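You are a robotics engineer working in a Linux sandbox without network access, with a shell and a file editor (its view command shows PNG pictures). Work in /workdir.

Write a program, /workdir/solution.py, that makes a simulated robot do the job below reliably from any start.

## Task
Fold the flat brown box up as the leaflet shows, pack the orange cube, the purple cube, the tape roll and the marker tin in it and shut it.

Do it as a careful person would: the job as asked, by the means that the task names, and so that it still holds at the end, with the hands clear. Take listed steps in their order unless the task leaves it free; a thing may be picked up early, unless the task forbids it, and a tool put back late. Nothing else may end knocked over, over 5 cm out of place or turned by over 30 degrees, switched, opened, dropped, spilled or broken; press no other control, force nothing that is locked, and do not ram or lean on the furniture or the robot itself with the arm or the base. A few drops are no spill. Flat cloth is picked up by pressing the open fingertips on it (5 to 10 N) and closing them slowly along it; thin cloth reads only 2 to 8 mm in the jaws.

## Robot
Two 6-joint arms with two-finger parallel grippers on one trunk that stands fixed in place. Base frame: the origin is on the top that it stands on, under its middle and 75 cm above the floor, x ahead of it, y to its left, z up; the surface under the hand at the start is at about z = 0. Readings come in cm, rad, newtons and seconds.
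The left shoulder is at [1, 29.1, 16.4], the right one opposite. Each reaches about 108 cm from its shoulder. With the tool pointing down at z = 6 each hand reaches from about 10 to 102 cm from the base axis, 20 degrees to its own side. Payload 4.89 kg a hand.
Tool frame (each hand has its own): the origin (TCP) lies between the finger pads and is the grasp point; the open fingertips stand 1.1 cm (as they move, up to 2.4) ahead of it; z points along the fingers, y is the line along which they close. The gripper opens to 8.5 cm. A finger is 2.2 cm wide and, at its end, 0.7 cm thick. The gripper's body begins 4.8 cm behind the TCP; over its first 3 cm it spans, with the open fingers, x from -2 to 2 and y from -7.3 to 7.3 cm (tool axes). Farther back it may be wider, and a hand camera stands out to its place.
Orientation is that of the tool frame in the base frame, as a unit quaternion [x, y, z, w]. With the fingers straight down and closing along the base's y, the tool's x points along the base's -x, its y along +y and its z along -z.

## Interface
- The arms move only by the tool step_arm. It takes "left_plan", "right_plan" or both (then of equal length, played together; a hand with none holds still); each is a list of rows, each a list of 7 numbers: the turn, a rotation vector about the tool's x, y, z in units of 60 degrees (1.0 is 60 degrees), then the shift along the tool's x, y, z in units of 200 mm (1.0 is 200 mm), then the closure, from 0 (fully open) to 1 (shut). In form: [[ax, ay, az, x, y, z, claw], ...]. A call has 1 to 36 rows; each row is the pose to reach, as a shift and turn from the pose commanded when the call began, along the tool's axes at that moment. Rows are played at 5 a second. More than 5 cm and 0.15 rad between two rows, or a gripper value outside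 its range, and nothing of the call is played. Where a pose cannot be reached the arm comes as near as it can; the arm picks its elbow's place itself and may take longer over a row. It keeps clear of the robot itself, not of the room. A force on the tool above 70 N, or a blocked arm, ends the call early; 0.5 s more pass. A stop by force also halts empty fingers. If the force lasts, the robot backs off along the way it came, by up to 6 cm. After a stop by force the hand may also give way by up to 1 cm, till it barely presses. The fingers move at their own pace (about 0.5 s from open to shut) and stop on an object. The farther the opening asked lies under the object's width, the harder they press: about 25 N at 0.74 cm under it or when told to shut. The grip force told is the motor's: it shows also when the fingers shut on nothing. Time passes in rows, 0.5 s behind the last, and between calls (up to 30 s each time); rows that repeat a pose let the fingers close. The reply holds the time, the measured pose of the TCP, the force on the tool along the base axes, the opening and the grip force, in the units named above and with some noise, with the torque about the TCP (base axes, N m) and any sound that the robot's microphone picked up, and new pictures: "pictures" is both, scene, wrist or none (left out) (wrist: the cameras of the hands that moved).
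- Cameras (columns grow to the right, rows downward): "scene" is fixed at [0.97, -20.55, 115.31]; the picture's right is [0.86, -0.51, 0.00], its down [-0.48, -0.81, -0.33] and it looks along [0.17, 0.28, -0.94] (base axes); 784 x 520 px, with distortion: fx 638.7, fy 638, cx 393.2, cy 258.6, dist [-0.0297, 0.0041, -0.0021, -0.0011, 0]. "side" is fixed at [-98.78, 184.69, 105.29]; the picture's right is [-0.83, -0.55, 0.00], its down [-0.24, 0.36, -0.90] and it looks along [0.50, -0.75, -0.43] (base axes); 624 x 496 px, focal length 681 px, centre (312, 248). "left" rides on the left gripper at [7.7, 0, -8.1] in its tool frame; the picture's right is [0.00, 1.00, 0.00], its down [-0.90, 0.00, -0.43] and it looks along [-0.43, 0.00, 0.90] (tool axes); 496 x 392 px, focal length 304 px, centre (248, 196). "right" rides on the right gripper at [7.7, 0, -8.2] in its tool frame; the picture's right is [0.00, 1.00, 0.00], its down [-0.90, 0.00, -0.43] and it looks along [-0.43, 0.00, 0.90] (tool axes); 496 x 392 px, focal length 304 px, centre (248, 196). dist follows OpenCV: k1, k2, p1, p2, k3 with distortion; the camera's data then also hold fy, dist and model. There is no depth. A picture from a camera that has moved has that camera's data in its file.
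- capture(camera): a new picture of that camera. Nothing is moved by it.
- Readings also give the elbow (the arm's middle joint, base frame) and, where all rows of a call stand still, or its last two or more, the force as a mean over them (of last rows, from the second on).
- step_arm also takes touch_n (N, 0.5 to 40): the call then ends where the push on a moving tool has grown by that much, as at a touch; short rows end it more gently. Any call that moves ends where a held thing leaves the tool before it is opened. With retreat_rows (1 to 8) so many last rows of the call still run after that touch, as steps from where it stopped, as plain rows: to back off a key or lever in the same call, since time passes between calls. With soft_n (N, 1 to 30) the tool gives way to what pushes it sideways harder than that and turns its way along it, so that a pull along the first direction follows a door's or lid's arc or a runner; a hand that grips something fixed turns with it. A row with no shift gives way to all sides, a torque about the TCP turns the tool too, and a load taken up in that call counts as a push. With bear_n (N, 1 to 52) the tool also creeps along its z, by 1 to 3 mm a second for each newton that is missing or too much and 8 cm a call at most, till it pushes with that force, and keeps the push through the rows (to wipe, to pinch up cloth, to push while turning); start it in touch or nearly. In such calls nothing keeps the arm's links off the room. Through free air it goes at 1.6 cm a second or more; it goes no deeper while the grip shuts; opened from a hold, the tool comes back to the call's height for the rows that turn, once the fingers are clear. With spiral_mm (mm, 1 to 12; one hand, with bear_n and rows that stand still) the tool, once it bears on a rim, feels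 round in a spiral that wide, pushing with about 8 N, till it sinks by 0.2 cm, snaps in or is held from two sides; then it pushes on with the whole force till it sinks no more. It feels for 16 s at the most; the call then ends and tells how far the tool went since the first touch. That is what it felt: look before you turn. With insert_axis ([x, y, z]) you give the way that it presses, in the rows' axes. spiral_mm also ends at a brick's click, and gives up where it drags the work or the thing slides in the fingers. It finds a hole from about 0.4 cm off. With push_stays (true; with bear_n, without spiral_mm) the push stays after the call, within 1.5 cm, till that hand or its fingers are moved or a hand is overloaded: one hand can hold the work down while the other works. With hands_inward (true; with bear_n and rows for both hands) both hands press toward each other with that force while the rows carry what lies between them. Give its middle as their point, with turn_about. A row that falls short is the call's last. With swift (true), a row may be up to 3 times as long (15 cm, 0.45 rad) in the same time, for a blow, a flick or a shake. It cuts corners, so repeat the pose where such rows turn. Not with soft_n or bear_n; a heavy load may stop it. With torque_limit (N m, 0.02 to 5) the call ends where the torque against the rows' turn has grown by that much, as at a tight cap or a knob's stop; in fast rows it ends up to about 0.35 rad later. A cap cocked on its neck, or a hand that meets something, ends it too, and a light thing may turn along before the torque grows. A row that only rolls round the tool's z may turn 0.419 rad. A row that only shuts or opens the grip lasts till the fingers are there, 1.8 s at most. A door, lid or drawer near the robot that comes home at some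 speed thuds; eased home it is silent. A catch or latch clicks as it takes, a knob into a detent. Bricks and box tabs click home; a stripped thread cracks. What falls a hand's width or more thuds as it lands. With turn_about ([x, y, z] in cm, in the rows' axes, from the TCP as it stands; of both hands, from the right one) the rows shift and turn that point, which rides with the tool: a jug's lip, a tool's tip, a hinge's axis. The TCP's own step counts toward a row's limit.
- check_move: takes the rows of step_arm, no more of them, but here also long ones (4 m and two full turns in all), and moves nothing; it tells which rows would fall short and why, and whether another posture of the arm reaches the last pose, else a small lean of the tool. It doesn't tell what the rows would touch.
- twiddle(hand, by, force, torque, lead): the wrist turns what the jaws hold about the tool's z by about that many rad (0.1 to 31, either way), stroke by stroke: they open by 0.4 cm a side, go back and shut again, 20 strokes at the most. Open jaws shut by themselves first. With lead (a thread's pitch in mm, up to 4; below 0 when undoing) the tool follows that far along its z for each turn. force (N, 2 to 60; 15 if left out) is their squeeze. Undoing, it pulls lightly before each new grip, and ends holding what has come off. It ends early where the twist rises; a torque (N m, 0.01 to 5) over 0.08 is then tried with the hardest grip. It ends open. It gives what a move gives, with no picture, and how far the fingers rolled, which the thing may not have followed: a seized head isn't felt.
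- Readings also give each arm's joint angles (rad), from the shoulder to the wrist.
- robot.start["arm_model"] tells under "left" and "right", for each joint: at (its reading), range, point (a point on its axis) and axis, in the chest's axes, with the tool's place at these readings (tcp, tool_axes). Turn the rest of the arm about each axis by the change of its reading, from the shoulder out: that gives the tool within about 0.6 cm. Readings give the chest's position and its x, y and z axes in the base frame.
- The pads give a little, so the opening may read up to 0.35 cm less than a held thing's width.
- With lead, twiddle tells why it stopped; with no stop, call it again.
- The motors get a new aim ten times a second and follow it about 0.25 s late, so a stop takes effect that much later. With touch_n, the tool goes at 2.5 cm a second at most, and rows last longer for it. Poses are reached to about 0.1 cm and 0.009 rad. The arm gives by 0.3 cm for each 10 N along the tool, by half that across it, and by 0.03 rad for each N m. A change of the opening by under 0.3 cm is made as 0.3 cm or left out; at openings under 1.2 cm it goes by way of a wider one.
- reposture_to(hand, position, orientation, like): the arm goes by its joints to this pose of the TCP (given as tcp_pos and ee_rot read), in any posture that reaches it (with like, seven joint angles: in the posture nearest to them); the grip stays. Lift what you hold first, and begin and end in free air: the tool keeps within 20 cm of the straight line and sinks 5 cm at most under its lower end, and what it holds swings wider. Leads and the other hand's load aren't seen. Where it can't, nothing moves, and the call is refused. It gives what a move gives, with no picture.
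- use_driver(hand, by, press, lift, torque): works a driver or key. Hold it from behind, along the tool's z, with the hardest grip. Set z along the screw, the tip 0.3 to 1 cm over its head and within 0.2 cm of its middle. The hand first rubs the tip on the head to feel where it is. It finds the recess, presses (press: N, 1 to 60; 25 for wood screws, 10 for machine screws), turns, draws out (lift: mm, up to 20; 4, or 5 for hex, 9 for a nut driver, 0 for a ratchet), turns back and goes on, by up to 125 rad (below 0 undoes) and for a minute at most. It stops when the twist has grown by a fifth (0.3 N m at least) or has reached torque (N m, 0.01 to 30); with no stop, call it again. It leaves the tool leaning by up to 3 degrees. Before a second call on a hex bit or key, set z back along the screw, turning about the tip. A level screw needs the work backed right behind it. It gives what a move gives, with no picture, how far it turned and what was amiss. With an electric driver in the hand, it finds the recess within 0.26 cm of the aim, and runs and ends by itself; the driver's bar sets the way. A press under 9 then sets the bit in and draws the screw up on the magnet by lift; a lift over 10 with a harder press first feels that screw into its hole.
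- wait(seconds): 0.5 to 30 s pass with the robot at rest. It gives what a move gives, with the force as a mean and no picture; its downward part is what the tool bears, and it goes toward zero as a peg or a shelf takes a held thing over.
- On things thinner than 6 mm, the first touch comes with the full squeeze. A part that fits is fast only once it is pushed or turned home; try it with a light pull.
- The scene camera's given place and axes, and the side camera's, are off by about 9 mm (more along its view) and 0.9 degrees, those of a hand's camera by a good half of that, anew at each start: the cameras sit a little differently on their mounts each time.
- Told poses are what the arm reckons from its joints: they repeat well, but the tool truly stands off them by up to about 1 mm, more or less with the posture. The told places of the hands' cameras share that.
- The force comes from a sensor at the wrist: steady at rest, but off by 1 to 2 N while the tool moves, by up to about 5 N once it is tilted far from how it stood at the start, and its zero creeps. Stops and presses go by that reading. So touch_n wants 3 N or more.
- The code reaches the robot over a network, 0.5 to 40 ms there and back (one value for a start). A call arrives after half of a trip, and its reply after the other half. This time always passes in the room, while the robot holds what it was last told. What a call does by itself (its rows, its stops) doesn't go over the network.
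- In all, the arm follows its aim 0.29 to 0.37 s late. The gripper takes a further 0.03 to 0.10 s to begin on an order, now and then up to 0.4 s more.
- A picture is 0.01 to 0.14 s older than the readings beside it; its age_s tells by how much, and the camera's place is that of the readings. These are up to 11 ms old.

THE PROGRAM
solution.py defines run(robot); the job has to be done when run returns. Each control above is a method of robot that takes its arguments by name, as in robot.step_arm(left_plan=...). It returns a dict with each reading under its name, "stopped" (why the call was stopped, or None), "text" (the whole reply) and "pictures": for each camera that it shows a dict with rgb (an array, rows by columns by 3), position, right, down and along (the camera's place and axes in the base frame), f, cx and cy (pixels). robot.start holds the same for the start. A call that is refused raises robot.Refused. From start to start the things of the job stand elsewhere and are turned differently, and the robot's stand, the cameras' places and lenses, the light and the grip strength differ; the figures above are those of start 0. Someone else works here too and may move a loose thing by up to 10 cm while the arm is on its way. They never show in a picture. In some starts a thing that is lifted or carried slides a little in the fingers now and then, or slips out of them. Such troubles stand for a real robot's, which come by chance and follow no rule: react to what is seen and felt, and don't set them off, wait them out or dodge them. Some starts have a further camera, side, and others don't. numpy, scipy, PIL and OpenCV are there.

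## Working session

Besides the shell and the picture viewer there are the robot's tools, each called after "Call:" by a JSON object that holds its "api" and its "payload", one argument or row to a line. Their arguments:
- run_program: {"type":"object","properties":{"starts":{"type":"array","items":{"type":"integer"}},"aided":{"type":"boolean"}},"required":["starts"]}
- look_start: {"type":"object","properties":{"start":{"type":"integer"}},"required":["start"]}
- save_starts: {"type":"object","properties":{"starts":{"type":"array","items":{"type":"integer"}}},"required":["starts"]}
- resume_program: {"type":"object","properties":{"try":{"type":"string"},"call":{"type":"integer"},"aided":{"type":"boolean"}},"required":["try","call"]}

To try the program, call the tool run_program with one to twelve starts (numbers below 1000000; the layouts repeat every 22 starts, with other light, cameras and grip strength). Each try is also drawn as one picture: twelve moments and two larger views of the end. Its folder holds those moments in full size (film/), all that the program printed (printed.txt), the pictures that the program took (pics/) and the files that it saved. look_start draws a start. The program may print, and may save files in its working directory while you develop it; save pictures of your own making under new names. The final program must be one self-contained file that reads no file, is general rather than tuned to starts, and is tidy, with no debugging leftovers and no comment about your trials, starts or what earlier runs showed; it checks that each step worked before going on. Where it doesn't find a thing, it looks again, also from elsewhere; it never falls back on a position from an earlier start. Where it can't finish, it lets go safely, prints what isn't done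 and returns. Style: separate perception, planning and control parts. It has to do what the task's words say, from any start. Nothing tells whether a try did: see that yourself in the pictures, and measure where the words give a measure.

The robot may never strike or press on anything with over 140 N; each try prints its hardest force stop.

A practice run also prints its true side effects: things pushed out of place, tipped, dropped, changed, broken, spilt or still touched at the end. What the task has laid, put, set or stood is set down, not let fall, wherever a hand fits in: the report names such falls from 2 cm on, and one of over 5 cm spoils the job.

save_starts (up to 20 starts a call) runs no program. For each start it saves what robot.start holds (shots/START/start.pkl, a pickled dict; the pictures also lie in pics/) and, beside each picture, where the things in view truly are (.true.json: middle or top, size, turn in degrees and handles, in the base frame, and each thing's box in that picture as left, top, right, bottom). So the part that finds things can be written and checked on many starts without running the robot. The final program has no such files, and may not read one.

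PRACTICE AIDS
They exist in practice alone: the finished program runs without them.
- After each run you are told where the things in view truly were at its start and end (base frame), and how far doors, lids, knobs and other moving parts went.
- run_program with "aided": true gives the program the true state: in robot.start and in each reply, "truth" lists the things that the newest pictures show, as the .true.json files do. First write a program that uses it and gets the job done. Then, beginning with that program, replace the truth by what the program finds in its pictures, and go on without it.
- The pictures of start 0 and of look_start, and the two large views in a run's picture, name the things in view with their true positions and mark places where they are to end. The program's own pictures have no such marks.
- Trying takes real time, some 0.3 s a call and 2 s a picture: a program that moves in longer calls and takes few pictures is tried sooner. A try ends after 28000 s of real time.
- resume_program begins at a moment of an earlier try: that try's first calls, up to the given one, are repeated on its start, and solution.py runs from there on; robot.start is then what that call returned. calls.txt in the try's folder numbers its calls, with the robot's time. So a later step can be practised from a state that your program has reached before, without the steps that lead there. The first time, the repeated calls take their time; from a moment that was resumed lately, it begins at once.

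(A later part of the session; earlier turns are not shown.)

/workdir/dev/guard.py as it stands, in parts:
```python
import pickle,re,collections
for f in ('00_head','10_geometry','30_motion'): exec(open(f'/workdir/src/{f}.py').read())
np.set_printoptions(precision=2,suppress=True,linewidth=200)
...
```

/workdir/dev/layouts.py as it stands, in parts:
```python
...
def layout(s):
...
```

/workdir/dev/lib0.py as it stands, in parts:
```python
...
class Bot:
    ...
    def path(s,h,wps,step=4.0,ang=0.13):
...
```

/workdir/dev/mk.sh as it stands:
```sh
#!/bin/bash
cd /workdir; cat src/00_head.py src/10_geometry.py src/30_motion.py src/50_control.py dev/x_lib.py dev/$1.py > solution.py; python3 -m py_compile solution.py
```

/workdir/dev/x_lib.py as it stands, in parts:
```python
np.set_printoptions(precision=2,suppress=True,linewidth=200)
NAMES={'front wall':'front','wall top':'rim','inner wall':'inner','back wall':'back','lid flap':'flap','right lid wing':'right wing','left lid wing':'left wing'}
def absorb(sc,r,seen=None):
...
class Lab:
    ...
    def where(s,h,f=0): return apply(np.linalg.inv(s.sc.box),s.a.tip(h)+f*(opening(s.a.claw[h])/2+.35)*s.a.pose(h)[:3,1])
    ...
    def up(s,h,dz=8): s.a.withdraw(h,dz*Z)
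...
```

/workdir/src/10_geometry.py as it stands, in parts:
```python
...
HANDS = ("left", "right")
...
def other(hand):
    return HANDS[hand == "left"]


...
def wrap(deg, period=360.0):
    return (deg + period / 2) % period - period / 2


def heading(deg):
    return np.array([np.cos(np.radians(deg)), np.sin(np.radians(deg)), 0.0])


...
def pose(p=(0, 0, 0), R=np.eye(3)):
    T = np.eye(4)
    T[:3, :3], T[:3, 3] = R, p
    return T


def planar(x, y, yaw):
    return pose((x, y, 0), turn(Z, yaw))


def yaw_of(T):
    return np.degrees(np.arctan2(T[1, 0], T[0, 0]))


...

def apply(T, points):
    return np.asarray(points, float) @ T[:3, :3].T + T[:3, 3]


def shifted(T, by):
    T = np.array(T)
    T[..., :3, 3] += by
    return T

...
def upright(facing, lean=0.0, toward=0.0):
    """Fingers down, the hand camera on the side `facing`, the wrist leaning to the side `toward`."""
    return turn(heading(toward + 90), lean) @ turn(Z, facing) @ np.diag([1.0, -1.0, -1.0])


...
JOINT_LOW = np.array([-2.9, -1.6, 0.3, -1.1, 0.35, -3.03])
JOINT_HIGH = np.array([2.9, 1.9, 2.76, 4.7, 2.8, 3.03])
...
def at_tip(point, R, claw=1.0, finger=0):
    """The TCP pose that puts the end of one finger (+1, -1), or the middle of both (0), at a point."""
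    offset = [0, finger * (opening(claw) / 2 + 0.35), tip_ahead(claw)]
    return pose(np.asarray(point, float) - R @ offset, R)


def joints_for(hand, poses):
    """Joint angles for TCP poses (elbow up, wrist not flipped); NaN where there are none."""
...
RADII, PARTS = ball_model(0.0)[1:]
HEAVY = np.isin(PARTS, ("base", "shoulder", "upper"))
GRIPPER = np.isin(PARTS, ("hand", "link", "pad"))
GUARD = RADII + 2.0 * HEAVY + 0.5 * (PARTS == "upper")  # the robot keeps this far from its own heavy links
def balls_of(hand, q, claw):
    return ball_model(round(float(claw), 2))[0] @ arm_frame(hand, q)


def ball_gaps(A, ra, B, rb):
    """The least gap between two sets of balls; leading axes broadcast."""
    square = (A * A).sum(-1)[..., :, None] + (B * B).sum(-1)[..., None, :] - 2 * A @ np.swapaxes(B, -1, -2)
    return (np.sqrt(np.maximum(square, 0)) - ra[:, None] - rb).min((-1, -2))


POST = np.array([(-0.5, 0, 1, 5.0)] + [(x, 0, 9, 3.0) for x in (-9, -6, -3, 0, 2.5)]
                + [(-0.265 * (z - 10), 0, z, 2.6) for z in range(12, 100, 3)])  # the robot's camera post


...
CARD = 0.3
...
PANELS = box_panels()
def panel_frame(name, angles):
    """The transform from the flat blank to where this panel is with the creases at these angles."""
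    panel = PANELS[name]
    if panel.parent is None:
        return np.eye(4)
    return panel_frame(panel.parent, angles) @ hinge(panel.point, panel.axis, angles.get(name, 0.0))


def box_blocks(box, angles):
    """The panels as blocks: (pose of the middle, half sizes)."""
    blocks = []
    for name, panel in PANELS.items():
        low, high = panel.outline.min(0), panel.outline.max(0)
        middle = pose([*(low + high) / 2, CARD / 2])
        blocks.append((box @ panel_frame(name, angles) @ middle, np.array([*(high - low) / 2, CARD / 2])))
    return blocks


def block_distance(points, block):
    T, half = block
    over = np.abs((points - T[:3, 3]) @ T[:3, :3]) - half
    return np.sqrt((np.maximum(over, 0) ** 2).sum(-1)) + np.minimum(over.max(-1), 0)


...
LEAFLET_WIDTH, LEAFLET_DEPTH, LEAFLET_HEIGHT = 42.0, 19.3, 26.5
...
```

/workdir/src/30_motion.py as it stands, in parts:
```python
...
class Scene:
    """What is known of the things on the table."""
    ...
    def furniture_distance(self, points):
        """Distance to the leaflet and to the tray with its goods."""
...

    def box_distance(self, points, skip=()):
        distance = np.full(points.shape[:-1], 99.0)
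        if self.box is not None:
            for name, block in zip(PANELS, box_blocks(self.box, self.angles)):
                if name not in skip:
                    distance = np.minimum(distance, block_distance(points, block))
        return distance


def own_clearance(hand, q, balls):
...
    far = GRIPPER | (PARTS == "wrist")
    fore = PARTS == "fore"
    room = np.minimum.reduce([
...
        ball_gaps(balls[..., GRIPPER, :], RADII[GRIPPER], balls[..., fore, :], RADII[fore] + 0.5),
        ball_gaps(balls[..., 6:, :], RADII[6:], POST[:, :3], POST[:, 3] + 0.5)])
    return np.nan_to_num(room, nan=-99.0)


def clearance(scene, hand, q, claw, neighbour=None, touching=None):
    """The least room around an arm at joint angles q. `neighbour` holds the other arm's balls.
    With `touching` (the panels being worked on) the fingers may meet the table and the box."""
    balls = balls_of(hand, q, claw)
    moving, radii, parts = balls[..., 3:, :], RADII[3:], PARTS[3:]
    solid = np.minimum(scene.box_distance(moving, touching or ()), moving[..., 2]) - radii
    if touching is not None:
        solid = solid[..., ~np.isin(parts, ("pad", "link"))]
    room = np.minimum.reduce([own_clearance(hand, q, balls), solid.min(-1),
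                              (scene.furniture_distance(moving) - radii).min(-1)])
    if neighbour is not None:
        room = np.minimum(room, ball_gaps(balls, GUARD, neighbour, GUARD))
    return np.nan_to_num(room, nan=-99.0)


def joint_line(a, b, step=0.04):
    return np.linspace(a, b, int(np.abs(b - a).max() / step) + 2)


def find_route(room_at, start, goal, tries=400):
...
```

Call:
{"api": "resume_program", "payload": {
  "try": "013_start11",
  "call": 47,
  "aided": true
}}

```text
start 11: the program ran to its end; ended at 375 s after 34 calls; force stops 0; side effects: parcel is still touched; parcel left side is still touched; picture: runs/025_start11/film.png
truly, at the start (base frame, cm): flat brown box middle [9.6, -22.1, 0.2], turned 10.0 degrees; orange cube middle [13.2, -61.8, 2.1], turned -40.0 degrees; flat brown box inside top [9.6, -22.0, 0.3], turned 10.0 degrees; purple cube middle [19.5, -68.7, 2.1], turned -52.0 degrees; tape roll middle [5.4, -68.9, 1.4], turned -47.0 degrees; marker tin middle [11.8, -75.8, 1.9], turned -47.0 degrees; flat box leaflet middle [49.2, -23.0, 13.3], turned -90.0 degrees; small white box middle [48.1, 10.1, 3.4], turned -90.0 degrees; mailer box lid middle [74.0, -39.7, 7.5], turned to -0.0 degrees (shut 0.0, open 125.0); violet test lamp middle [43.6, -83.6, 4.2], turned 142.0 degrees; flat brown box right back ear middle [19.1, -7.8, 0.2], turned to 0.0 degrees (shut 90.0, open 0.0); large mailer box middle [77.2, -39.8, 4.1], turned -91.0 degrees; flat brown box right side middle [21.3, -20.0, 0.2], turned to 0.0 degrees (shut 90.0, open 0.0); test lamp switch middle [41.7, -86.1, 3.0], turned to 7.0 degrees (shut -7.0, open 7.0); flat brown box right lid wing middle [15.9, 4.1, 0.2], turned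 to 0.0 degrees (shut 90.0, open 0.0); flat brown box right front ear middle [23.5, -32.3, 0.2], turned to -0.0 degrees (shut 90.0, open 0.0)
truly, at the end (base frame, cm): flat brown box middle [22.6, -5.9, 0.1], turned 16.0 degrees; orange cube middle [13.2, -61.8, 2.1], turned -40.0 degrees; flat brown box inside top [22.5, -5.8, 0.3], turned 16.0 degrees; purple cube middle [19.5, -68.7, 2.1], turned -52.0 degrees; tape roll middle [5.4, -68.9, 1.4], turned -47.0 degrees; marker tin middle [11.8, -75.8, 1.9], turned -47.0 degrees; flat brown box left side middle [15.3, -8.0, 1.8], turned to 138.2 degrees (shut 90.0, open 0.0); flat brown box right side middle [32.4, -3.1, 2.5], turned to 70.3 degrees (shut 90.0, open 0.0); flat brown box left back ear middle [11.7, 3.9, 2.1], turned to -7.3 degrees (shut 90.0, open 0.0); flat brown box right back ear middle [29.1, 8.8, 2.5], turned to -0.9 degrees (shut 90.0, open 0.0); flat brown box back wall middle [19.2, 6.0, 0.2], turned to 0.4 degrees (shut 90.0, open 0.0); flat brown box left front ear middle [18.5, -20.0, 2.1], turned to -7.3 degrees (shut 90.0, open 0.0); flat brown box right front ear middle [35.9, -15.2, 2.5], turned to -0.9 degrees (shut 90.0, open 0.0); flat brown box front wall middle [25.9, -17.9, 0.2], turned to 0.0 degrees (shut 90.0, open 0.0); flat brown box wall top middle [26.7, -20.6, 0.2], turned to -0.0 degrees (shut 90.0, open 0.0); flat brown box right lid wing middle [26.4, 20.8, 0.2], turned to 0.0 degrees (shut 90.0, open 0.0)
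truly, parts that move: mailer box lid turns from 0 (shut) to 125 (open) degrees: -0 at the start, -0 to -0 on the way, -0 at the end; flat brown box right back ear turns from 90 (shut) to 0 (open) degrees: 0 at the start, -1.1 to 0 on the way, -0.9 at the end; flat brown box right side turns from 90 (shut) to 0 (open) degrees: 0 at the start, 0 to 70.6 on the way, 70.3 at the end; test lamp switch turns from -7 (shut) to 7 (open) degrees: 7 at the start, 7 to 7 on the way, 7 at the end; flat brown box right lid wing turns from 90 (shut) to 0 (open) degrees: 0 at the start, 0 to 0 on the way, 0 at the end; flat brown box right front ear turns from 90 (shut) to 0 (open) degrees: -0 at the start, -1.1 to -0 on the way, -0.9 at the end; flat brown box left side turns from 90 (shut) to 0 (open) degrees: 135.3 at the start, 79 to 138.3 on the way, 138.2 at the end; flat brown box left back ear turns from 90 (shut) to 0 (open) degrees: -1.8 at the start, -7.9 to -0.7 on the way, -7.3 at the end
real 5.3
[5] [-7.    3.22  3.17] [ 1.52 -1.2   8.9 ] L side=135.8
free L side=79.0
real 9.4
[10] [-7.26  3.11  2.64] [-6.99 -2.67  3.3 ] L side=138.2
free L side=82.2
real 13.4
[15] [-7.36  3.02  2.66] [-6.58 -3.    2.9 ] L side=137.6
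free L side=82.2
real 31.5
[30] [-7.28  3.15  2.67] [-7.76 -3.5   3.  ] L side=137.8
free L side=82.2
real 61.7
[30, 30] [-7.41  3.13  2.68] [-6.25 -2.58  3.2 ] L side=137.5
free L side=82.2
real 115.8
[30, 30, 30, 30] [-7.29  3.15  2.64] [-7.05 -2.45  2.9 ] L side=138.2
free L side=82.4
```

```bash
cd /workdir; cat dev/layouts.py; cat dev/ortho.py
```

```text
import sys; sys.path.insert(0,'/workdir/dev')
from ortho import *
import pickle
def things(s):
    T={}
    for c in('scene','side','left','right'):
        try:
            for t in json.load(open(f'/workdir/shots/{s}/pics/000_{c}.true.json'))['things']: T[t['name']]=t
        except FileNotFoundError: pass
    return T
def rot(a): a=np.radians(a); return np.array([[np.cos(a),-np.sin(a)],[np.sin(a),np.cos(a)]])
HALF=np.array([(8.8,-20.5),(9.1,-15.4),(14.4,-15.4),(14.4,15.4),(9.2,15.4),(13.2,20),(13.2,31),(9,33.5),(7.4,37.6)])
OUT=np.vstack([HALF,HALF[::-1]*[-1,1]])
def layout(s):
    T=things(s); L={}
    L['box']=(np.array(T['flat brown box']['centre'][:2]),T['flat brown box']['yaw'])
    L['leaflet']=(np.array(T['flat box leaflet']['centre'][:2]),T['flat box leaflet']['yaw'])
    o=T['orange cube']; y=T['marker tin']['yaw']
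    L['tray']=((np.array(o['centre'][:2])+T['marker tin']['centre'][:2])/2+rot(y)@[0,-.1],y)
    if 'goods tray' in T: L['tray']=(np.array(T['goods tray']['centre'][:2]),T['goods tray']['yaw'])
    L['items']={n:T[n] for n in('orange cube','purple cube','tape roll','marker tin') if n in T}
    return L
if __name__=='__main__':
    S=2.2; ims=[]; static={}
    for s in range(20):
        for n,t in things(s).items():
            if 'size' in t and 'centre' in t and not n.startswith('flat') and n not in('goods tray','orange cube','purple cube','tape roll','marker tin'): static.setdefault(n,set()).add((tuple(t['centre']),tuple(t['size']),t['yaw']))
    for n,v in static.items(): print(n,v)
    for s in range(20):
        im=np.full((int(95*S),int(170*S),3),255,np.uint8)
        px=lambda P:np.round(np.stack([(80-P[...,1])*S,(80-P[...,0])*S],-1)).astype(np.int32)
        rect=lambda c,sz,y:px(np.array([[1,1],[1,-1],[-1,-1],[-1,1]])*np.array(sz)/2@rot(y).T+c)
        L=layout(s)
        cv2.fillPoly(im,[px(OUT@rot(L['box'][1]).T+L['box'][0])],(90,140,190))
        cv2.polylines(im,[rect(L['box'][0],(18.8,19.8),L['box'][1])],True,0)
        cv2.fillPoly(im,[rect(L['leaflet'][0],(42,19.3),L['leaflet'][1])],(150,200,150))
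        cv2.fillPoly(im,[rect(L['tray'][0],(21,24),L['tray'][1])],(200,170,150))
        for t in L['items'].values(): cv2.circle(im,tuple(px(np.array(t['centre'][:2]))),5,(0,0,255),-1)
        for n,v in static.items():
            for c,sz,y in v: cv2.polylines(im,[rect(np.array(c[:2]),sz[:2],y)],True,(99,99,99))
        for c,r in(((6,42),7.5),((6,-42),7.5),((0,0),4.5)): cv2.circle(im,tuple(px(np.array(c))),int(r*S),(60,60,60),2)
        cv2.line(im,tuple(px(np.array([-8,90]))),tuple(px(np.array([-8,-90]))),0)
        cv2.putText(im,str(s),(3,18),0,.7,(0,0,255),2); ims.append(cv2.copyMakeBorder(im,1,1,1,1,0))
    cv2.imwrite('/workdir/view/a.png',np.vstack([np.hstack(ims[i:i+4]) for i in range(0,20,4)]))
import json,cv2,numpy as np,sys
def loadpic(f):
    d=json.load(open(f[:-4]+'.json')); d['rgb']=cv2.imread(f)[...,::-1].copy()
    for k in('position','right','down','along'): d[k]=np.array(d[k])
    return d
def project(c,P):
    Q=(P-c['position'])@np.column_stack([c['right'],c['down'],c['along']])
    z=np.maximum(Q[...,2],1e-3); x,y=Q[...,0]/z,Q[...,1]/z
    if 'dist' in c:
        k1,k2,p1,p2,k3=c['dist']; r=x*x+y*y; g=1+k1*r+k2*r*r+k3*r**3
        x,y=x*g+2*p1*x*y+p2*(r+2*x*x),y*g+p1*(r+2*y*y)+2*p2*x*y
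    return np.stack([c['f']*x+c['cx'],c.get('fy',c['f'])*y+c['cy']],-1)
def ortho(c,o,yaw,xr,yr,s=20,z=0.3):
    a=np.radians(yaw); X,Y=np.meshgrid(np.arange(xr[0],xr[1],1/s),np.arange(yr[1],yr[0],-1/s))
    P=np.stack([o[0]+X*np.cos(a)-Y*np.sin(a),o[1]+X*np.sin(a)+Y*np.cos(a),X*0+z],-1)
    uv=project(c,P).astype(np.float32)-0.5
    return cv2.remap(c['rgb'],uv[...,0],uv[...,1],cv2.INTER_CUBIC)
def grid(im,xr,yr,s):
    im=im.copy(); ov=im.copy()
    for x in range(int(np.ceil(xr[0])),int(xr[1])+1):
        u=int(round((x-xr[0])*s)); cv2.line(ov,(u,0),(u,im.shape[0]),(0,255,255) if x%5==0 else (0,0,255),1)
        if x%5==0: cv2.putText(im,str(x),(u+2,12),0,.45,(255,0,0),1)
    for y in range(int(np.ceil(yr[0])),int(yr[1])+1):
        v=int(round((yr[1]-y)*s)); cv2.line(ov,(0,v),(im.shape[1],v),(0,255,255) if y%5==0 else (0,0,255),1)
        if y%5==0: cv2.putText(im,str(y),(2,v-2),0,.45,(255,0,0),1)
    return cv2.addWeighted(im,.8,ov,.2,0)
```

```bash
cd /workdir; python3 dev/layouts.py | cut -c1-200; python3 -c "
import sys; sys.path.insert(0,'dev')
from layouts import *
for s in range(20):
    L=layout(s); print(s,*[f'{k} {L[k][0].round(0)} {L[k][1]}' for k in ('box','leaflet','tray')])"
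```

```text
violet test lamp {((48.6, -38.6, 4.2), (7.2, 12.2, 8.3), 142.0), ((43.6, -83.6, 4.2), (7.2, 12.2, 8.3), 142.0), ((43.6, -38.6, 4.2), (7.2, 12.2, 8.3), 142.0), ((43.6, -43.6, 4.2), (7.2, 12.2, 8.3), 14
blue marker box {((66.5, -52.0, 3.4), (6.8, 6.8, 6.8), -102.0), ((66.5, -47.0, 3.4), (6.8, 6.8, 6.8), -102.0), ((66.5, -92.0, 3.4), (6.8, 6.8, 6.8), -102.0), ((71.5, -52.0, 3.4), (6.8, 6.8, 6.8), -102
large mailer box {((77.2, -39.8, 4.1), (41.4, 27.5, 8.2), -91.0), ((77.2, 0.2, 4.1), (41.4, 27.5, 8.2), -91.0), ((77.2, 5.2, 4.1), (41.4, 27.5, 8.2), -91.0), ((82.2, 0.2, 4.1), (41.4, 27.5, 8.2), -91.
small white box {((53.1, 55.1, 3.4), (6.8, 6.8, 6.8), -90.0), ((48.1, 10.1, 3.4), (6.8, 6.8, 6.8), -90.0)}
0 box [12. 22.] 17.0 leaflet [50. 22.] -89.0 tray [ 27. -23.] -92.0
1 box [15. 22.] 17.0 leaflet [45. 27.] -84.0 tray [ 20. -20.] 3.0
2 box [14. 18.] -15.0 leaflet [52. 18.] -81.0 tray [ 21. -22.] -168.0
3 box [  8. -21.] 28.0 leaflet [ 40. -17.] -96.0 tray [  5. -69.] 174.0
4 box [15. 20.] 6.0 leaflet [45. 23.] -87.0 tray [ 22. -17.] 145.0
5 box [12. 18.] -13.0 leaflet [52. 14.] -88.0 tray [ 22. -23.] 0.0
6 box [16. 23.] 14.0 leaflet [56. 19.] -90.0 tray [ 23. -14.] -20.0
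7 box [  9. -22.] -16.0 leaflet [ 45. -22.] -72.0 tray [ 12. -69.] 65.0
8 box [11. 22.] -23.0 leaflet [47. 19.] -84.0 tray [  8. -20.] 16.0
9 box [11. 22.] -11.0 leaflet [41. 11.] -97.0 tray [  6. -21.] 78.0
10 box [14. 24.] 14.0 leaflet [48. 15.] -93.0 tray [ 24. -22.] -111.0
11 box [ 10. -22.] 10.0 leaflet [ 49. -23.] -90.0 tray [ 12. -69.] -47.0
12 box [19. 23.] -29.0 leaflet [53. 22.] -99.0 tray [ 25. -17.] 13.0
13 box [11. 21.] 10.0 leaflet [47. 19.] -86.0 tray [ 18. -20.] 95.0
14 box [19. 16.] 18.0 leaflet [49. 17.] -76.0 tray [ 20. -24.] -94.0
15 box [12. 20.] 13.0 leaflet [41. 19.] -104.0 tray [ 23. -24.] 9.0
16 box [15. 22.] 26.0 leaflet [47. 19.] -77.0 tray [ 12. -22.] 88.0
17 box [ 13. -20.] -19.0 leaflet [ 46. -21.] -87.0 tray [ 18. -68.] 31.0
18 box [13. 20.] 17.0 leaflet [53. 22.] -94.0 tray [ 22. -19.] 122.0
19 box [18. 20.] -5.0 leaflet [47. 19.] -83.0 tray [ 19. -20.] 103.0
```

View /workdir/view/a.png

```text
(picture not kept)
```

```bash
cd /workdir; python3 - <<'EOF'
p='src/10_geometry.py'; s=open(p).read()
s=s.replace('''POST = np.array([(-0.5, 0, 1, 5.0)] + [(x, 0, 9, 3.0) for x in (-9, -6, -3, 0, 2.5)]
                + [(-0.265 * (z - 10), 0, z, 2.6) for z in range(12, 100, 3)])  # the robot's camera post
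''','''POST = [((-0.5, 0, 0), (-0.5, 0, 1), 5.0), ((-9, 0, 9), (2.5, 0, 9), 3.0), ((0, 0, 10), (-24, 0, 100), 2.6)]
BASES = [((6, y, -9), (6, y, 16), 7.5) for y in (-42, 42)]


def rod_distance(points, rods):
    """Distance to the nearest of some round rods (two ends and a radius each)."""
    distances = []
    for a, b, radius in rods:
        offset, axis = points - np.array(a), np.subtract(b, a)
        offset = offset - np.clip(offset @ axis / (axis @ axis), 0, 1)[..., None] * axis
        distances.append(np.sqrt(np.einsum("...i,...i", offset, offset)) - radius)
    return np.min(distances, axis=0)
''')
s=s.replace('''def apply(T, points):
    return np.asarray(points, float) @ T[:3, :3].T + T[:3, 3]
''','''def apply(T, points):
    return np.asarray(points, float) @ T[:3, :3].T + T[:3, 3]


def apply_all(Ts, points):
    """The points under each of several transforms."""
    return points @ np.swapaxes(Ts[..., :3, :3], -1, -2) + Ts[..., None, :3, 3]
''')
a=s.index('def box_blocks'); b=s.index('def block_distance')
s=s[:a]+'''def raised_blocks(angles):
    """The panels that are off the table, as blocks: (pose of the middle, half sizes)."""
    blocks = {}
    for name, panel in PANELS.items():
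        low, high, frame = panel.outline.min(0), panel.outline.max(0), panel_frame(name, angles)
        if not np.allclose(frame, np.eye(4), atol=0.1):
            blocks[name] = frame @ pose([*(low + high) / 2, CARD / 2]), np.array([*(high - low) / 2, CARD / 2])
    return blocks


def edge_points(outline, spacing, z):
    """Points along a closed outline."""
    corners = np.column_stack([outline, np.full(len(outline), z)])
    return np.concatenate([np.linspace(a, b, int(np.linalg.norm(b - a) / spacing) + 1, endpoint=False)
                           for a, b in zip(corners, np.roll(corners, -1, 0))])


def box_points(angles):
    return np.concatenate([apply(panel_frame(name, angles), edge_points(panel.outline, 4.0, CARD / 2))
                           for name, panel in PANELS.items()])


'''+s[b:]
s=s.replace("    return np.sqrt((np.maximum(over, 0) ** 2).sum(-1)) + np.minimum(over.max(-1), 0)","    outside = np.maximum(over, 0)\n    return np.sqrt(np.einsum(\"...i,...i\", outside, outside)) + np.minimum(over.max(-1), 0)")
open(p,'w').write(s)

p='src/30_motion.py'; s=open(p).read()
a=s.index('    def box_distance'); b=s.index('def joint_line')
s=s[:a]+'''    def box_distance(self, points, skip=()):
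        """Distance to the raised panels of the box."""
        distance = np.full(points.shape[:-1], 99.0)
        if self.box is not None:
            for name, (T, half) in raised_blocks(self.angles).items():
                if name not in skip:
                    distance = np.minimum(distance, block_distance(points, (self.box @ T, half)))
        return distance

    def box_room(self, places, shapes):
        """The room around the box at each place, in all these shapes. Flat card slides under the robot."""
        points = np.unique(np.concatenate([box_points(angles) for angles in shapes]).round(1), axis=0)
        raised = apply_all(places, points[points[:, 2] > 2 * CARD])
        return np.minimum.reduce([self.furniture_distance(apply_all(places, points)).min(-1),
                                  rod_distance(raised, POST + BASES).min(-1, initial=99.0),
                                  places[..., 0, 3] - 6.0])


def own_clearance(hand, q, balls):
    """How far an arm is from its joints' ends (1 cm for 0.015 rad), from itself and from the post."""
    far, fore = GRIPPER | (PARTS == "wrist"), PARTS == "fore"
    room = np.minimum.reduce([
        np.minimum(q - JOINT_LOW, JOINT_HIGH - q).min(-1) / 0.015,
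        ball_gaps(balls[..., far, :], RADII[far], balls[..., HEAVY, :], GUARD[HEAVY] + 0.8),
        ball_gaps(balls[..., GRIPPER, :], RADII[GRIPPER], balls[..., fore, :], RADII[fore] + 0.5),
        (rod_distance(balls[..., 6:, :], POST) - RADII[6:]).min(-1) - 0.5])
    return np.nan_to_num(room, nan=-99.0)


def clearance(scene, hand, q, claw, neighbour=None, touching=None):
    """The least room around an arm at joint angles q. `neighbour` holds the other arm's balls.
    With `touching` (the panels being worked on) the fingers may meet the table and the box."""
    balls = balls_of(hand, q, claw)
    moving, radii, parts = balls[..., 3:, :], RADII[3:], PARTS[3:]
    solid = np.minimum(scene.box_distance(moving, touching or ()), moving[..., 2] - CARD) - radii
    if touching is not None:
        solid = solid[..., ~np.isin(parts, ("pad", "link"))]
    room = np.minimum.reduce([own_clearance(hand, q, balls), solid.min(-1),
                              (scene.furniture_distance(moving) - radii).min(-1)])
    if neighbour is not None:
        room = np.minimum(room, ball_gaps(balls, GUARD, neighbour, GUARD))
    return np.nan_to_num(room, nan=-99.0)


'''+s[b:]
open(p,'w').write(s)
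EOF
cat > src/40_strokes.py <<'EOF'
# ======================================================================================
# Planning: strokes, in the box's frame
# ======================================================================================
@dataclass
class Way:
    """One way to do a stroke: the hand's orientation, its key poses, and where the other hand may pin."""
    turn: np.ndarray
    offset: float
    poses: np.ndarray
    pins: tuple
    cost: float


@dataclass
class Stroke:
    """One hand's work on the box. `shapes` are the crease angles that the box goes through."""
    kind: str
    panel: str
    ways: list
    claw: float
    touching: tuple
    shapes: list


def orientations(facings, leans, towards):
    """Orientations with their costs."""
    tilts = [(0, 0)] + list(product(leans, towards))
    return [(upright(facing, lean, toward), lean / 20) for lean, toward in tilts for facing in facings]


PIN_TURNS = orientations(range(0, 360, 45), (12, 24), range(0, 360, 45))
SIGN = {"right": 1.0, "left": -1.0}
Flap = namedtuple("Flap", "crease outward length offsets pin_back")
FLAPS = {"inner": Flap(-15.2 * Y, -Y, 5.15, (0,), (18.5, 22.0)),
         "flap": Flap(33.5 * Y, Y, 4.1, (0, -4, 4), (13.0, 16.0))}
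for side, s in SIGN.items():
    FLAPS[side + " side"] = Flap(9.4 * s * X, s * X, 5.0, (0, -5, 5), (16.0,))
    FLAPS[side + " wing"] = Flap(9.0 * s * X + 25.5 * Y, s * X, 4.2, (0, -3.5, 3.5), (15.5,))
FINGER = 0.63  # from the tool's axis to the outer face of the shut fingers


def flap_point(flap, offset, out, z):
    """The place `out` beyond a flap's crease and `offset` along it."""
    return flap.crease + np.cross(Z, flap.outward) * offset + flap.outward * out + Z * z


def pressing_point(flap, offset, deg):
    """Where the shut fingertips hold a flap folded by this angle."""
    reach, (cos, sin, _) = flap.length - 1.0, heading(deg)
    return flap_point(flap, offset, reach * cos + CARD / 2 * sin + FINGER, reach * sin + CARD / 2 * (1 - cos))


def flap_stroke(name, angles, peak):
    """Lifts a flat flap by its edge and folds it over."""
    flap = FLAPS[name]
    along = np.degrees(np.arctan2(*flap.outward[1::-1])) + np.array([90, -90])
    ways = []
    for offset, (R, cost) in product(flap.offsets, orientations(along, (10,), along)):
        tips = [flap_point(flap, offset, flap.length + 1.4, z) for z in (8, 0)]
        tips += [pressing_point(flap, offset, deg) for deg in (90, peak)]
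        pins = tuple(tuple(flap_point(flap, offset, -back, CARD)) for back in flap.pin_back)
        ways.append(Way(R, offset, np.array([at_tip(p, R) for p in tips]), pins, 2 * cost + abs(offset) / 20))
    return Stroke("flap", name, ways, 1.0, (name,), [{**angles, name: deg} for deg in (0, 60, 100, peak)])


def ear_signs(name):
    return SIGN[name.split()[0]], 1.0 if "back" in name else -1.0


def ear_path(name, angles, R, peak, count):
    """The fingertips' way round an ear's crease, from outside the side wall until the ear is at `peak`."""
    (sx, sy), radius = ear_signs(name), 4.6
    crease_x = 9.4 + 3.0 * heading(angles[PANELS[name].parent])[0]
    normal = heading(peak) * [sx, sy, 0]
    half = 1.1 * abs(normal @ R[:, 0]) + FINGER * abs(normal @ R[:, 1]) + CARD / 2
    sweep = np.radians(np.linspace(-35, peak - np.degrees(np.arcsin(half / radius)), count))
    return np.column_stack([sx * (crease_x - radius * np.sin(sweep)), sy * (9.55 + radius * np.cos(sweep)),
                            np.full(count, 2.0)])


def ear_stroke(name, angles, peak):
    sx, sy = ear_signs(name)
    pins = tuple((x, y, CARD) for x, y in [(-5 * sx, 0), (0, -5 * sy), (5 * sx, -5 * sy), (-5 * sx, -5 * sy)])
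    ways = []
    for R, cost in orientations(range(0, 360, 45), (8,), (90 * sy, 90 - 90 * sx)):
        tips = ear_path(name, angles, R, peak, 4)
        ways.append(Way(R, 0, np.array([at_tip(p, R) for p in [tips[0] + 7 * Z, *tips]]), pins, 3 * cost))
    return Stroke("ear", name, ways, 1.0, (name, PANELS[name].parent), [{**angles, name: deg} for deg in (0, 45, 90)])


def front_stroke(angles):
    """Lifts the inner wall, pulls the front wall up by it and rolls it over the ears."""
    lift = flap_stroke("inner", angles, 110)
    for way in lift.ways:
        way.poses = np.concatenate([way.poses, [at_tip((0, y, z), way.turn) for y, z in ((-10, 13), (-6, 6), (-9, 1.5))]])
    shapes = lift.shapes + [{**angles, "front": deg} for deg in (45, 90)]
    return Stroke("front", "front", lift.ways, 0.4, ("front", "rim", "inner"), shapes)


def lid_point(back, lid, reach):
    """Where the shut fingertips touch the lid's outside, `reach` from its crease."""
    return apply(panel_frame("lid", {"back": back, "lid": lid}), [0, 15.0 + reach, 0]) + FINGER * Y


def back_stroke(angles):
    """Lifts the lid by its end and stands the back wall up."""
    ways = []
    for R, cost in orientations((0, 180), (10,), (0, 180)):
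        tips = [(0, 35.1, 8), (0, 35.1, 0), lid_point(45, 0, 18.5), lid_point(90, 10, 15)]
        ways.append(Way(R, 0, np.array([at_tip(p, R) for p in tips]), ((0, -3, CARD), (0, -6, CARD)), 2 * cost))
    return Stroke("back", "back", ways, 1.0, ("lid", "flap"), [{**angles, "back": deg} for deg in (0, 30, 60, 90)])


def shut_stroke(angles):
    ways = []
    for R, cost in orientations(range(0, 360, 45), (15,), (0, 90, 180)):
        tips = [lid_point(55, 0, 19) + 5 * Y, lid_point(90, 10, 15), lid_point(90, 50, 14), lid_point(90, 90, 14)]
        ways.append(Way(R, 0, np.array([at_tip(p, R) for p in tips]), ((0, -9.6, 5.3),), cost))
    shapes = [angles] + [{**angles, "back": 90, "lid": deg} for deg in (0, 45, 90)]
    return Stroke("shut", "lid", ways, 1.0, tuple(PANELS), shapes)


# ======================================================================================
# Planning: which hand does what, and where the box has to lie for it
# ======================================================================================
Plan = namedtuple("Plan", "room hand way pin")
AMPLE = 3.0  # more room than this is no gain


def arm_room(scene, hand, poses, claw):
    """The room around an arm, the box aside, through each row of poses; also its joint angles and balls."""
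    q = joints_for(hand, poses)
    balls = balls_of(hand, q, claw)
    room = np.minimum(own_clearance(hand, q, balls), (scene.furniture_distance(balls[..., 3:, :]) - RADII[3:]).min(-1))
    jumps = np.abs(np.diff(q, axis=-2)).max((-1, -2), initial=0.0) > 2.5
    return np.where(jumps, -99.0, np.nan_to_num(room, nan=-99.0).min(-1)), q, balls


def box_clearance(scene, shapes, balls, touching):
    """The room between an arm and the box in these shapes; the fingers may meet the panels named."""
    fingers = np.isin(PARTS, ("pad", "link"))
    room = []
    for angles in shapes:
        shaped = replace(scene, angles=angles)
        room += [(shaped.box_distance(balls[..., ~GRIPPER, :]) - RADII[~GRIPPER]).min(-1),
                 (shaped.box_distance(balls[..., PARTS == "hand", :], touching) - RADII[PARTS == "hand"]).min(-1) + 1]
        if not touching:
            room.append((shaped.box_distance(balls[..., fingers, :]) - RADII[fingers]).min(-1) + 1.5)
    return np.nan_to_num(np.min(room, axis=0), nan=-99.0)


def way_rooms(scene, stroke, hand):
    room, _, balls = arm_room(scene, hand, scene.box @ np.array([way.poses for way in stroke.ways]), stroke.claw)
    heavy = np.min([replace(scene, angles=angles).box_distance(balls[..., HEAVY, :]) for angles in stroke.shapes], axis=0)
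    return np.minimum(room, np.nan_to_num((heavy - RADII[HEAVY]).min((-1, -2)), nan=-99.0)), balls


def pin_options(scene, stroke, hand, pins):
    """The poses in which a hand can pin the box down: poses, their room, their costs and the arm's balls."""
    poses = np.array([[at_tip(np.add(p, dz * Z), R) for dz in (0, 7)] for p in pins for R, _ in PIN_TURNS])
    room, _, balls = arm_room(scene, hand, scene.box @ poses, 1.0)
    costs = np.array([cost for _, cost in PIN_TURNS] * len(pins))
    good = np.flatnonzero(room > 0)
    shapes = stroke.shapes[:2] if stroke.kind == "shut" else stroke.shapes
    room = np.minimum(room[good], box_clearance(scene, shapes, balls[good, 0], ("front", "rim", "inner") * (stroke.kind == "shut")))
    return poses[good, 0], room, costs[good], balls[good, 0]


def plan_stroke(scene, stroke):
    """The best choice of hand, way and pin for a stroke, with the box where it lies."""
    best, best_score = Plan(-99.0, None, None, None), -99.0
    for hand in HANDS:
        rooms, balls = way_rooms(scene, stroke, hand)
        scores = np.minimum(rooms, AMPLE) - [way.cost for way in stroke.ways]
        pinning = {}
        for i in np.argsort(-scores)[:12]:
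            way = stroke.ways[i]
            if rooms[i] <= 0 or scores[i] <= best_score:
                continue
            if way.pins not in pinning:
                pinning[way.pins] = pin_options(scene, stroke, other(hand), way.pins)
            poses, pin_rooms, costs, pin_balls = pinning[way.pins]
            if len(poses):
                apart = np.min([ball_gaps(pin_balls, GUARD, key, GUARD) for key in balls[i]], axis=0)
                room = np.minimum(np.minimum(apart, pin_rooms), rooms[i])
                score = np.minimum(room, AMPLE) - way.cost - 0.5 * costs + 0.01 * (np.minimum(apart, 8) - 8)
                if score.max() > best_score:
                    j = np.argmax(score)
                    best, best_score = Plan(room[j], hand, way, poses[j]), score[j]
    return best


def place_grid(scene):
    yaw = yaw_of(scene.box)
    return np.array([planar(x, y, yaw + spin) for x in np.arange(8.0, 38, 1.5) for y in np.arange(-24.0, 32, 2.5)
                     for spin in range(-50, 51, 10) if abs(wrap(yaw + spin)) < 50])
EOF
cat > dev/feas.py <<'EOF'
import sys,time; sys.path.insert(0,'/workdir/dev')
from layouts import layout
for f in ('00_head','10_geometry','30_motion','40_strokes'): exec(open(f'/workdir/src/{f}.py').read())
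np.set_printoptions(precision=1,suppress=True,linewidth=200)
def scene_of(s):
    L=layout(s); return Scene(planar(*L['box'][0],L['box'][1]),{},planar(*L['leaflet'][0],L['leaflet'][1]+90)@pose([-LEAFLET_DEPTH/2,0,0]),planar(*L['tray'][0],L['tray'][1]))
def strokes():
    A={}; S=[]
    for n in ('right side','left side'): S.append(flap_stroke(n,A,147)); A={**A,n:88}
    for n in ('right front ear','left front ear','right back ear','left back ear'): S.append(ear_stroke(n,A,145)); A={**A,n:83}
    S.append(front_stroke(A)); A={**A,'front':90,'rim':90,'inner':90}
    for n in ('right wing','left wing','flap'): S.append(flap_stroke(n,A,147)); A={**A,n:85}
    S.append(back_stroke(A)); A={**A,'back':57}
    S.append(shut_stroke(A)); return S
if __name__=='__main__':
  S=strokes(); rng=np.random.default_rng(0)
  for s in map(int,sys.argv[1:]):
    sc=scene_of(s); P=place_grid(sc); t0=time.time()
    print('start',s,'here',np.array([min(plan_stroke(sc,k).room,sc.box_room(sc.box,k.shapes)) for k in S]))
    for k in S:
        br=sc.box_room(P,k.shapes); ok=np.flatnonzero(br>.7); sub=rng.permutation(ok)[:40]
        r=np.array([plan_stroke(replace(sc,box=P[i]),k).room for i in sub]); i=sub[np.argmax(np.minimum(r,br[sub]))] if len(sub) else 0
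        print('  ',k.panel,len(ok),'frac>1.5',(r>1.5).mean().round(2),'best',r.max(initial=-9).round(1),P[i][:2,3],round(yaw_of(P[i])),round(time.time()-t0))
EOF
export OMP_NUM_THREADS=1; (python3 dev/feas.py 15 0 > /tmp/f1 2>&1 & python3 dev/feas.py 9 3 > /tmp/f2 2>&1; wait); cat /tmp/f1 /tmp/f2
```

```text
start 15 here [  0.3   0.8   2.  -99.   -0.6  -5.4   0.7 -99.  -99.  -99.  -99.  -99. ]
   right side 176 frac>1.5 0.52 best 3.8 [ 9.5 23.5] -17 8
   left side 10 frac>1.5 0.6 best 2.2 [15.5 18.5] 3 10
   right front ear 59 frac>1.5 0.25 best 3.0 [11. 21.] 13 34
   left front ear 54 frac>1.5 0.0 best 1.2 [ 9.5 28.5] 13 38
   right back ear 65 frac>1.5 0.22 best 3.7 [15.5 13.5] -7 58
   left back ear 73 frac>1.5 0.02 best 1.8 [11. 11.] 23 75
   front 62 frac>1.5 0.12 best 2.3 [17. 21.] -7 86
   right wing 127 frac>1.5 0.02 best 1.7 [14.  -1.5] 13 90
   left wing 36 frac>1.5 0.17 best 2.1 [15.5  1. ] 23 95
   flap 40 frac>1.5 0.28 best 3.3 [ 9.5 11. ] 43 102
   back 28 frac>1.5 0.0 best -2.5 [14.  1.] -17 105
   lid 118 frac>1.5 0.05 best 2.8 [15.5 18.5] -37 111
start 0 here [  0.8   0.7   1.8 -99.   -2.8  -5.   -1.6 -99.  -99.  -99.  -99.  -99. ]
   right side 558 frac>1.5 0.75 best 4.2 [15.5 16. ] 17 11
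   left side 223 frac>1.5 0.82 best 2.2 [20. 16.] -3 19
   right front ear 339 frac>1.5 0.75 best 4.3 [14.  13.5] 17 52
   left front ear 328 frac>1.5 0.45 best 4.3 [18.5 18.5] 27 75
   right back ear 338 frac>1.5 0.32 best 4.6 [21.5 16. ] -3 99
   left back ear 377 frac>1.5 0.15 best 3.9 [11. 16.] 47 121
   front 411 frac>1.5 0.42 best 2.3 [17. 16.] 47 137
   right wing 508 frac>1.5 0.1 best 3.5 [27.5  3.5] 17 143
   left wing 246 frac>1.5 0.08 best 2.1 [17.  1.] 7 149
   flap 239 frac>1.5 0.72 best 3.2 [20.   8.5] -13 161
   back 242 frac>1.5 0.02 best 2.7 [27.5  1. ] -3 167
   lid 661 frac>1.5 0.3 best 2.4 [18.5  6. ] 37 174
start 9 here [  3.3  -4.   -3.8 -99.   -3.8  -8.3 -99.  -99.  -99.  -99.  -99.  -99. ]
   right side 215 frac>1.5 0.62 best 4.2 [ 9.5 26. ] -11 8
   left side 30 frac>1.5 0.9 best 2.2 [12.5 18.5] 19 12
   right front ear 92 frac>1.5 0.52 best 3.2 [11.  18.5] 19 39
   left front ear 90 frac>1.5 0.0 best 1.3 [ 8.  28.5] 9 45
   right back ear 101 frac>1.5 0.25 best 3.3 [17. 16.] -1 66
   left back ear 116 frac>1.5 0.02 best 2.9 [ 8. 11.] 39 81
   front 119 frac>1.5 0.32 best 2.6 [18.5 18.5] -1 92
   right wing 163 frac>1.5 0.02 best 2.0 [14.  1.] -1 97
   left wing 37 frac>1.5 0.0 best 1.4 [17.  1.] 9 100
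   flap 53 frac>1.5 0.22 best 3.0 [17.  1.] -11 110
   back 45 frac>1.5 0.0 best -1.7 [21.5 31. ] -31 115
   lid 185 frac>1.5 0.02 best 2.7 [15.5  6. ] 39 121
start 3 here [  1.5  -5.3  -4.8 -99.    0.5   0.5  -5.3 -99.  -99.  -99.  -99.  -99. ]
   right side 1034 frac>1.5 0.82 best 5.6 [36.5 31. ] 18 10
   left side 421 frac>1.5 0.65 best 2.3 [23. 16.] -12 18
   right front ear 649 frac>1.5 0.8 best 4.0 [26.  28.5] -22 51
   left front ear 645 frac>1.5 0.65 best 4.0 [36.5 31. ] 8 76
   right back ear 693 frac>1.5 0.7 best 3.7 [33.5 31. ] 28 103
   left back ear 729 frac>1.5 0.1 best 3.4 [17.  -1.5] -22 122
   front 731 frac>1.5 0.3 best 3.6 [33.5 31. ] -22 134
   right wing 1079 frac>1.5 0.28 best 3.6 [30.5 21. ] -22 140
   left wing 562 frac>1.5 0.3 best 2.3 [33.5 28.5] -22 147
   flap 639 frac>1.5 0.68 best 3.9 [33.5 26. ] -12 160
   back 543 frac>1.5 0.32 best 4.5 [36.5 21. ] -22 166
   lid 830 frac>1.5 0.15 best 1.8 [32. 26.] -12 171
```

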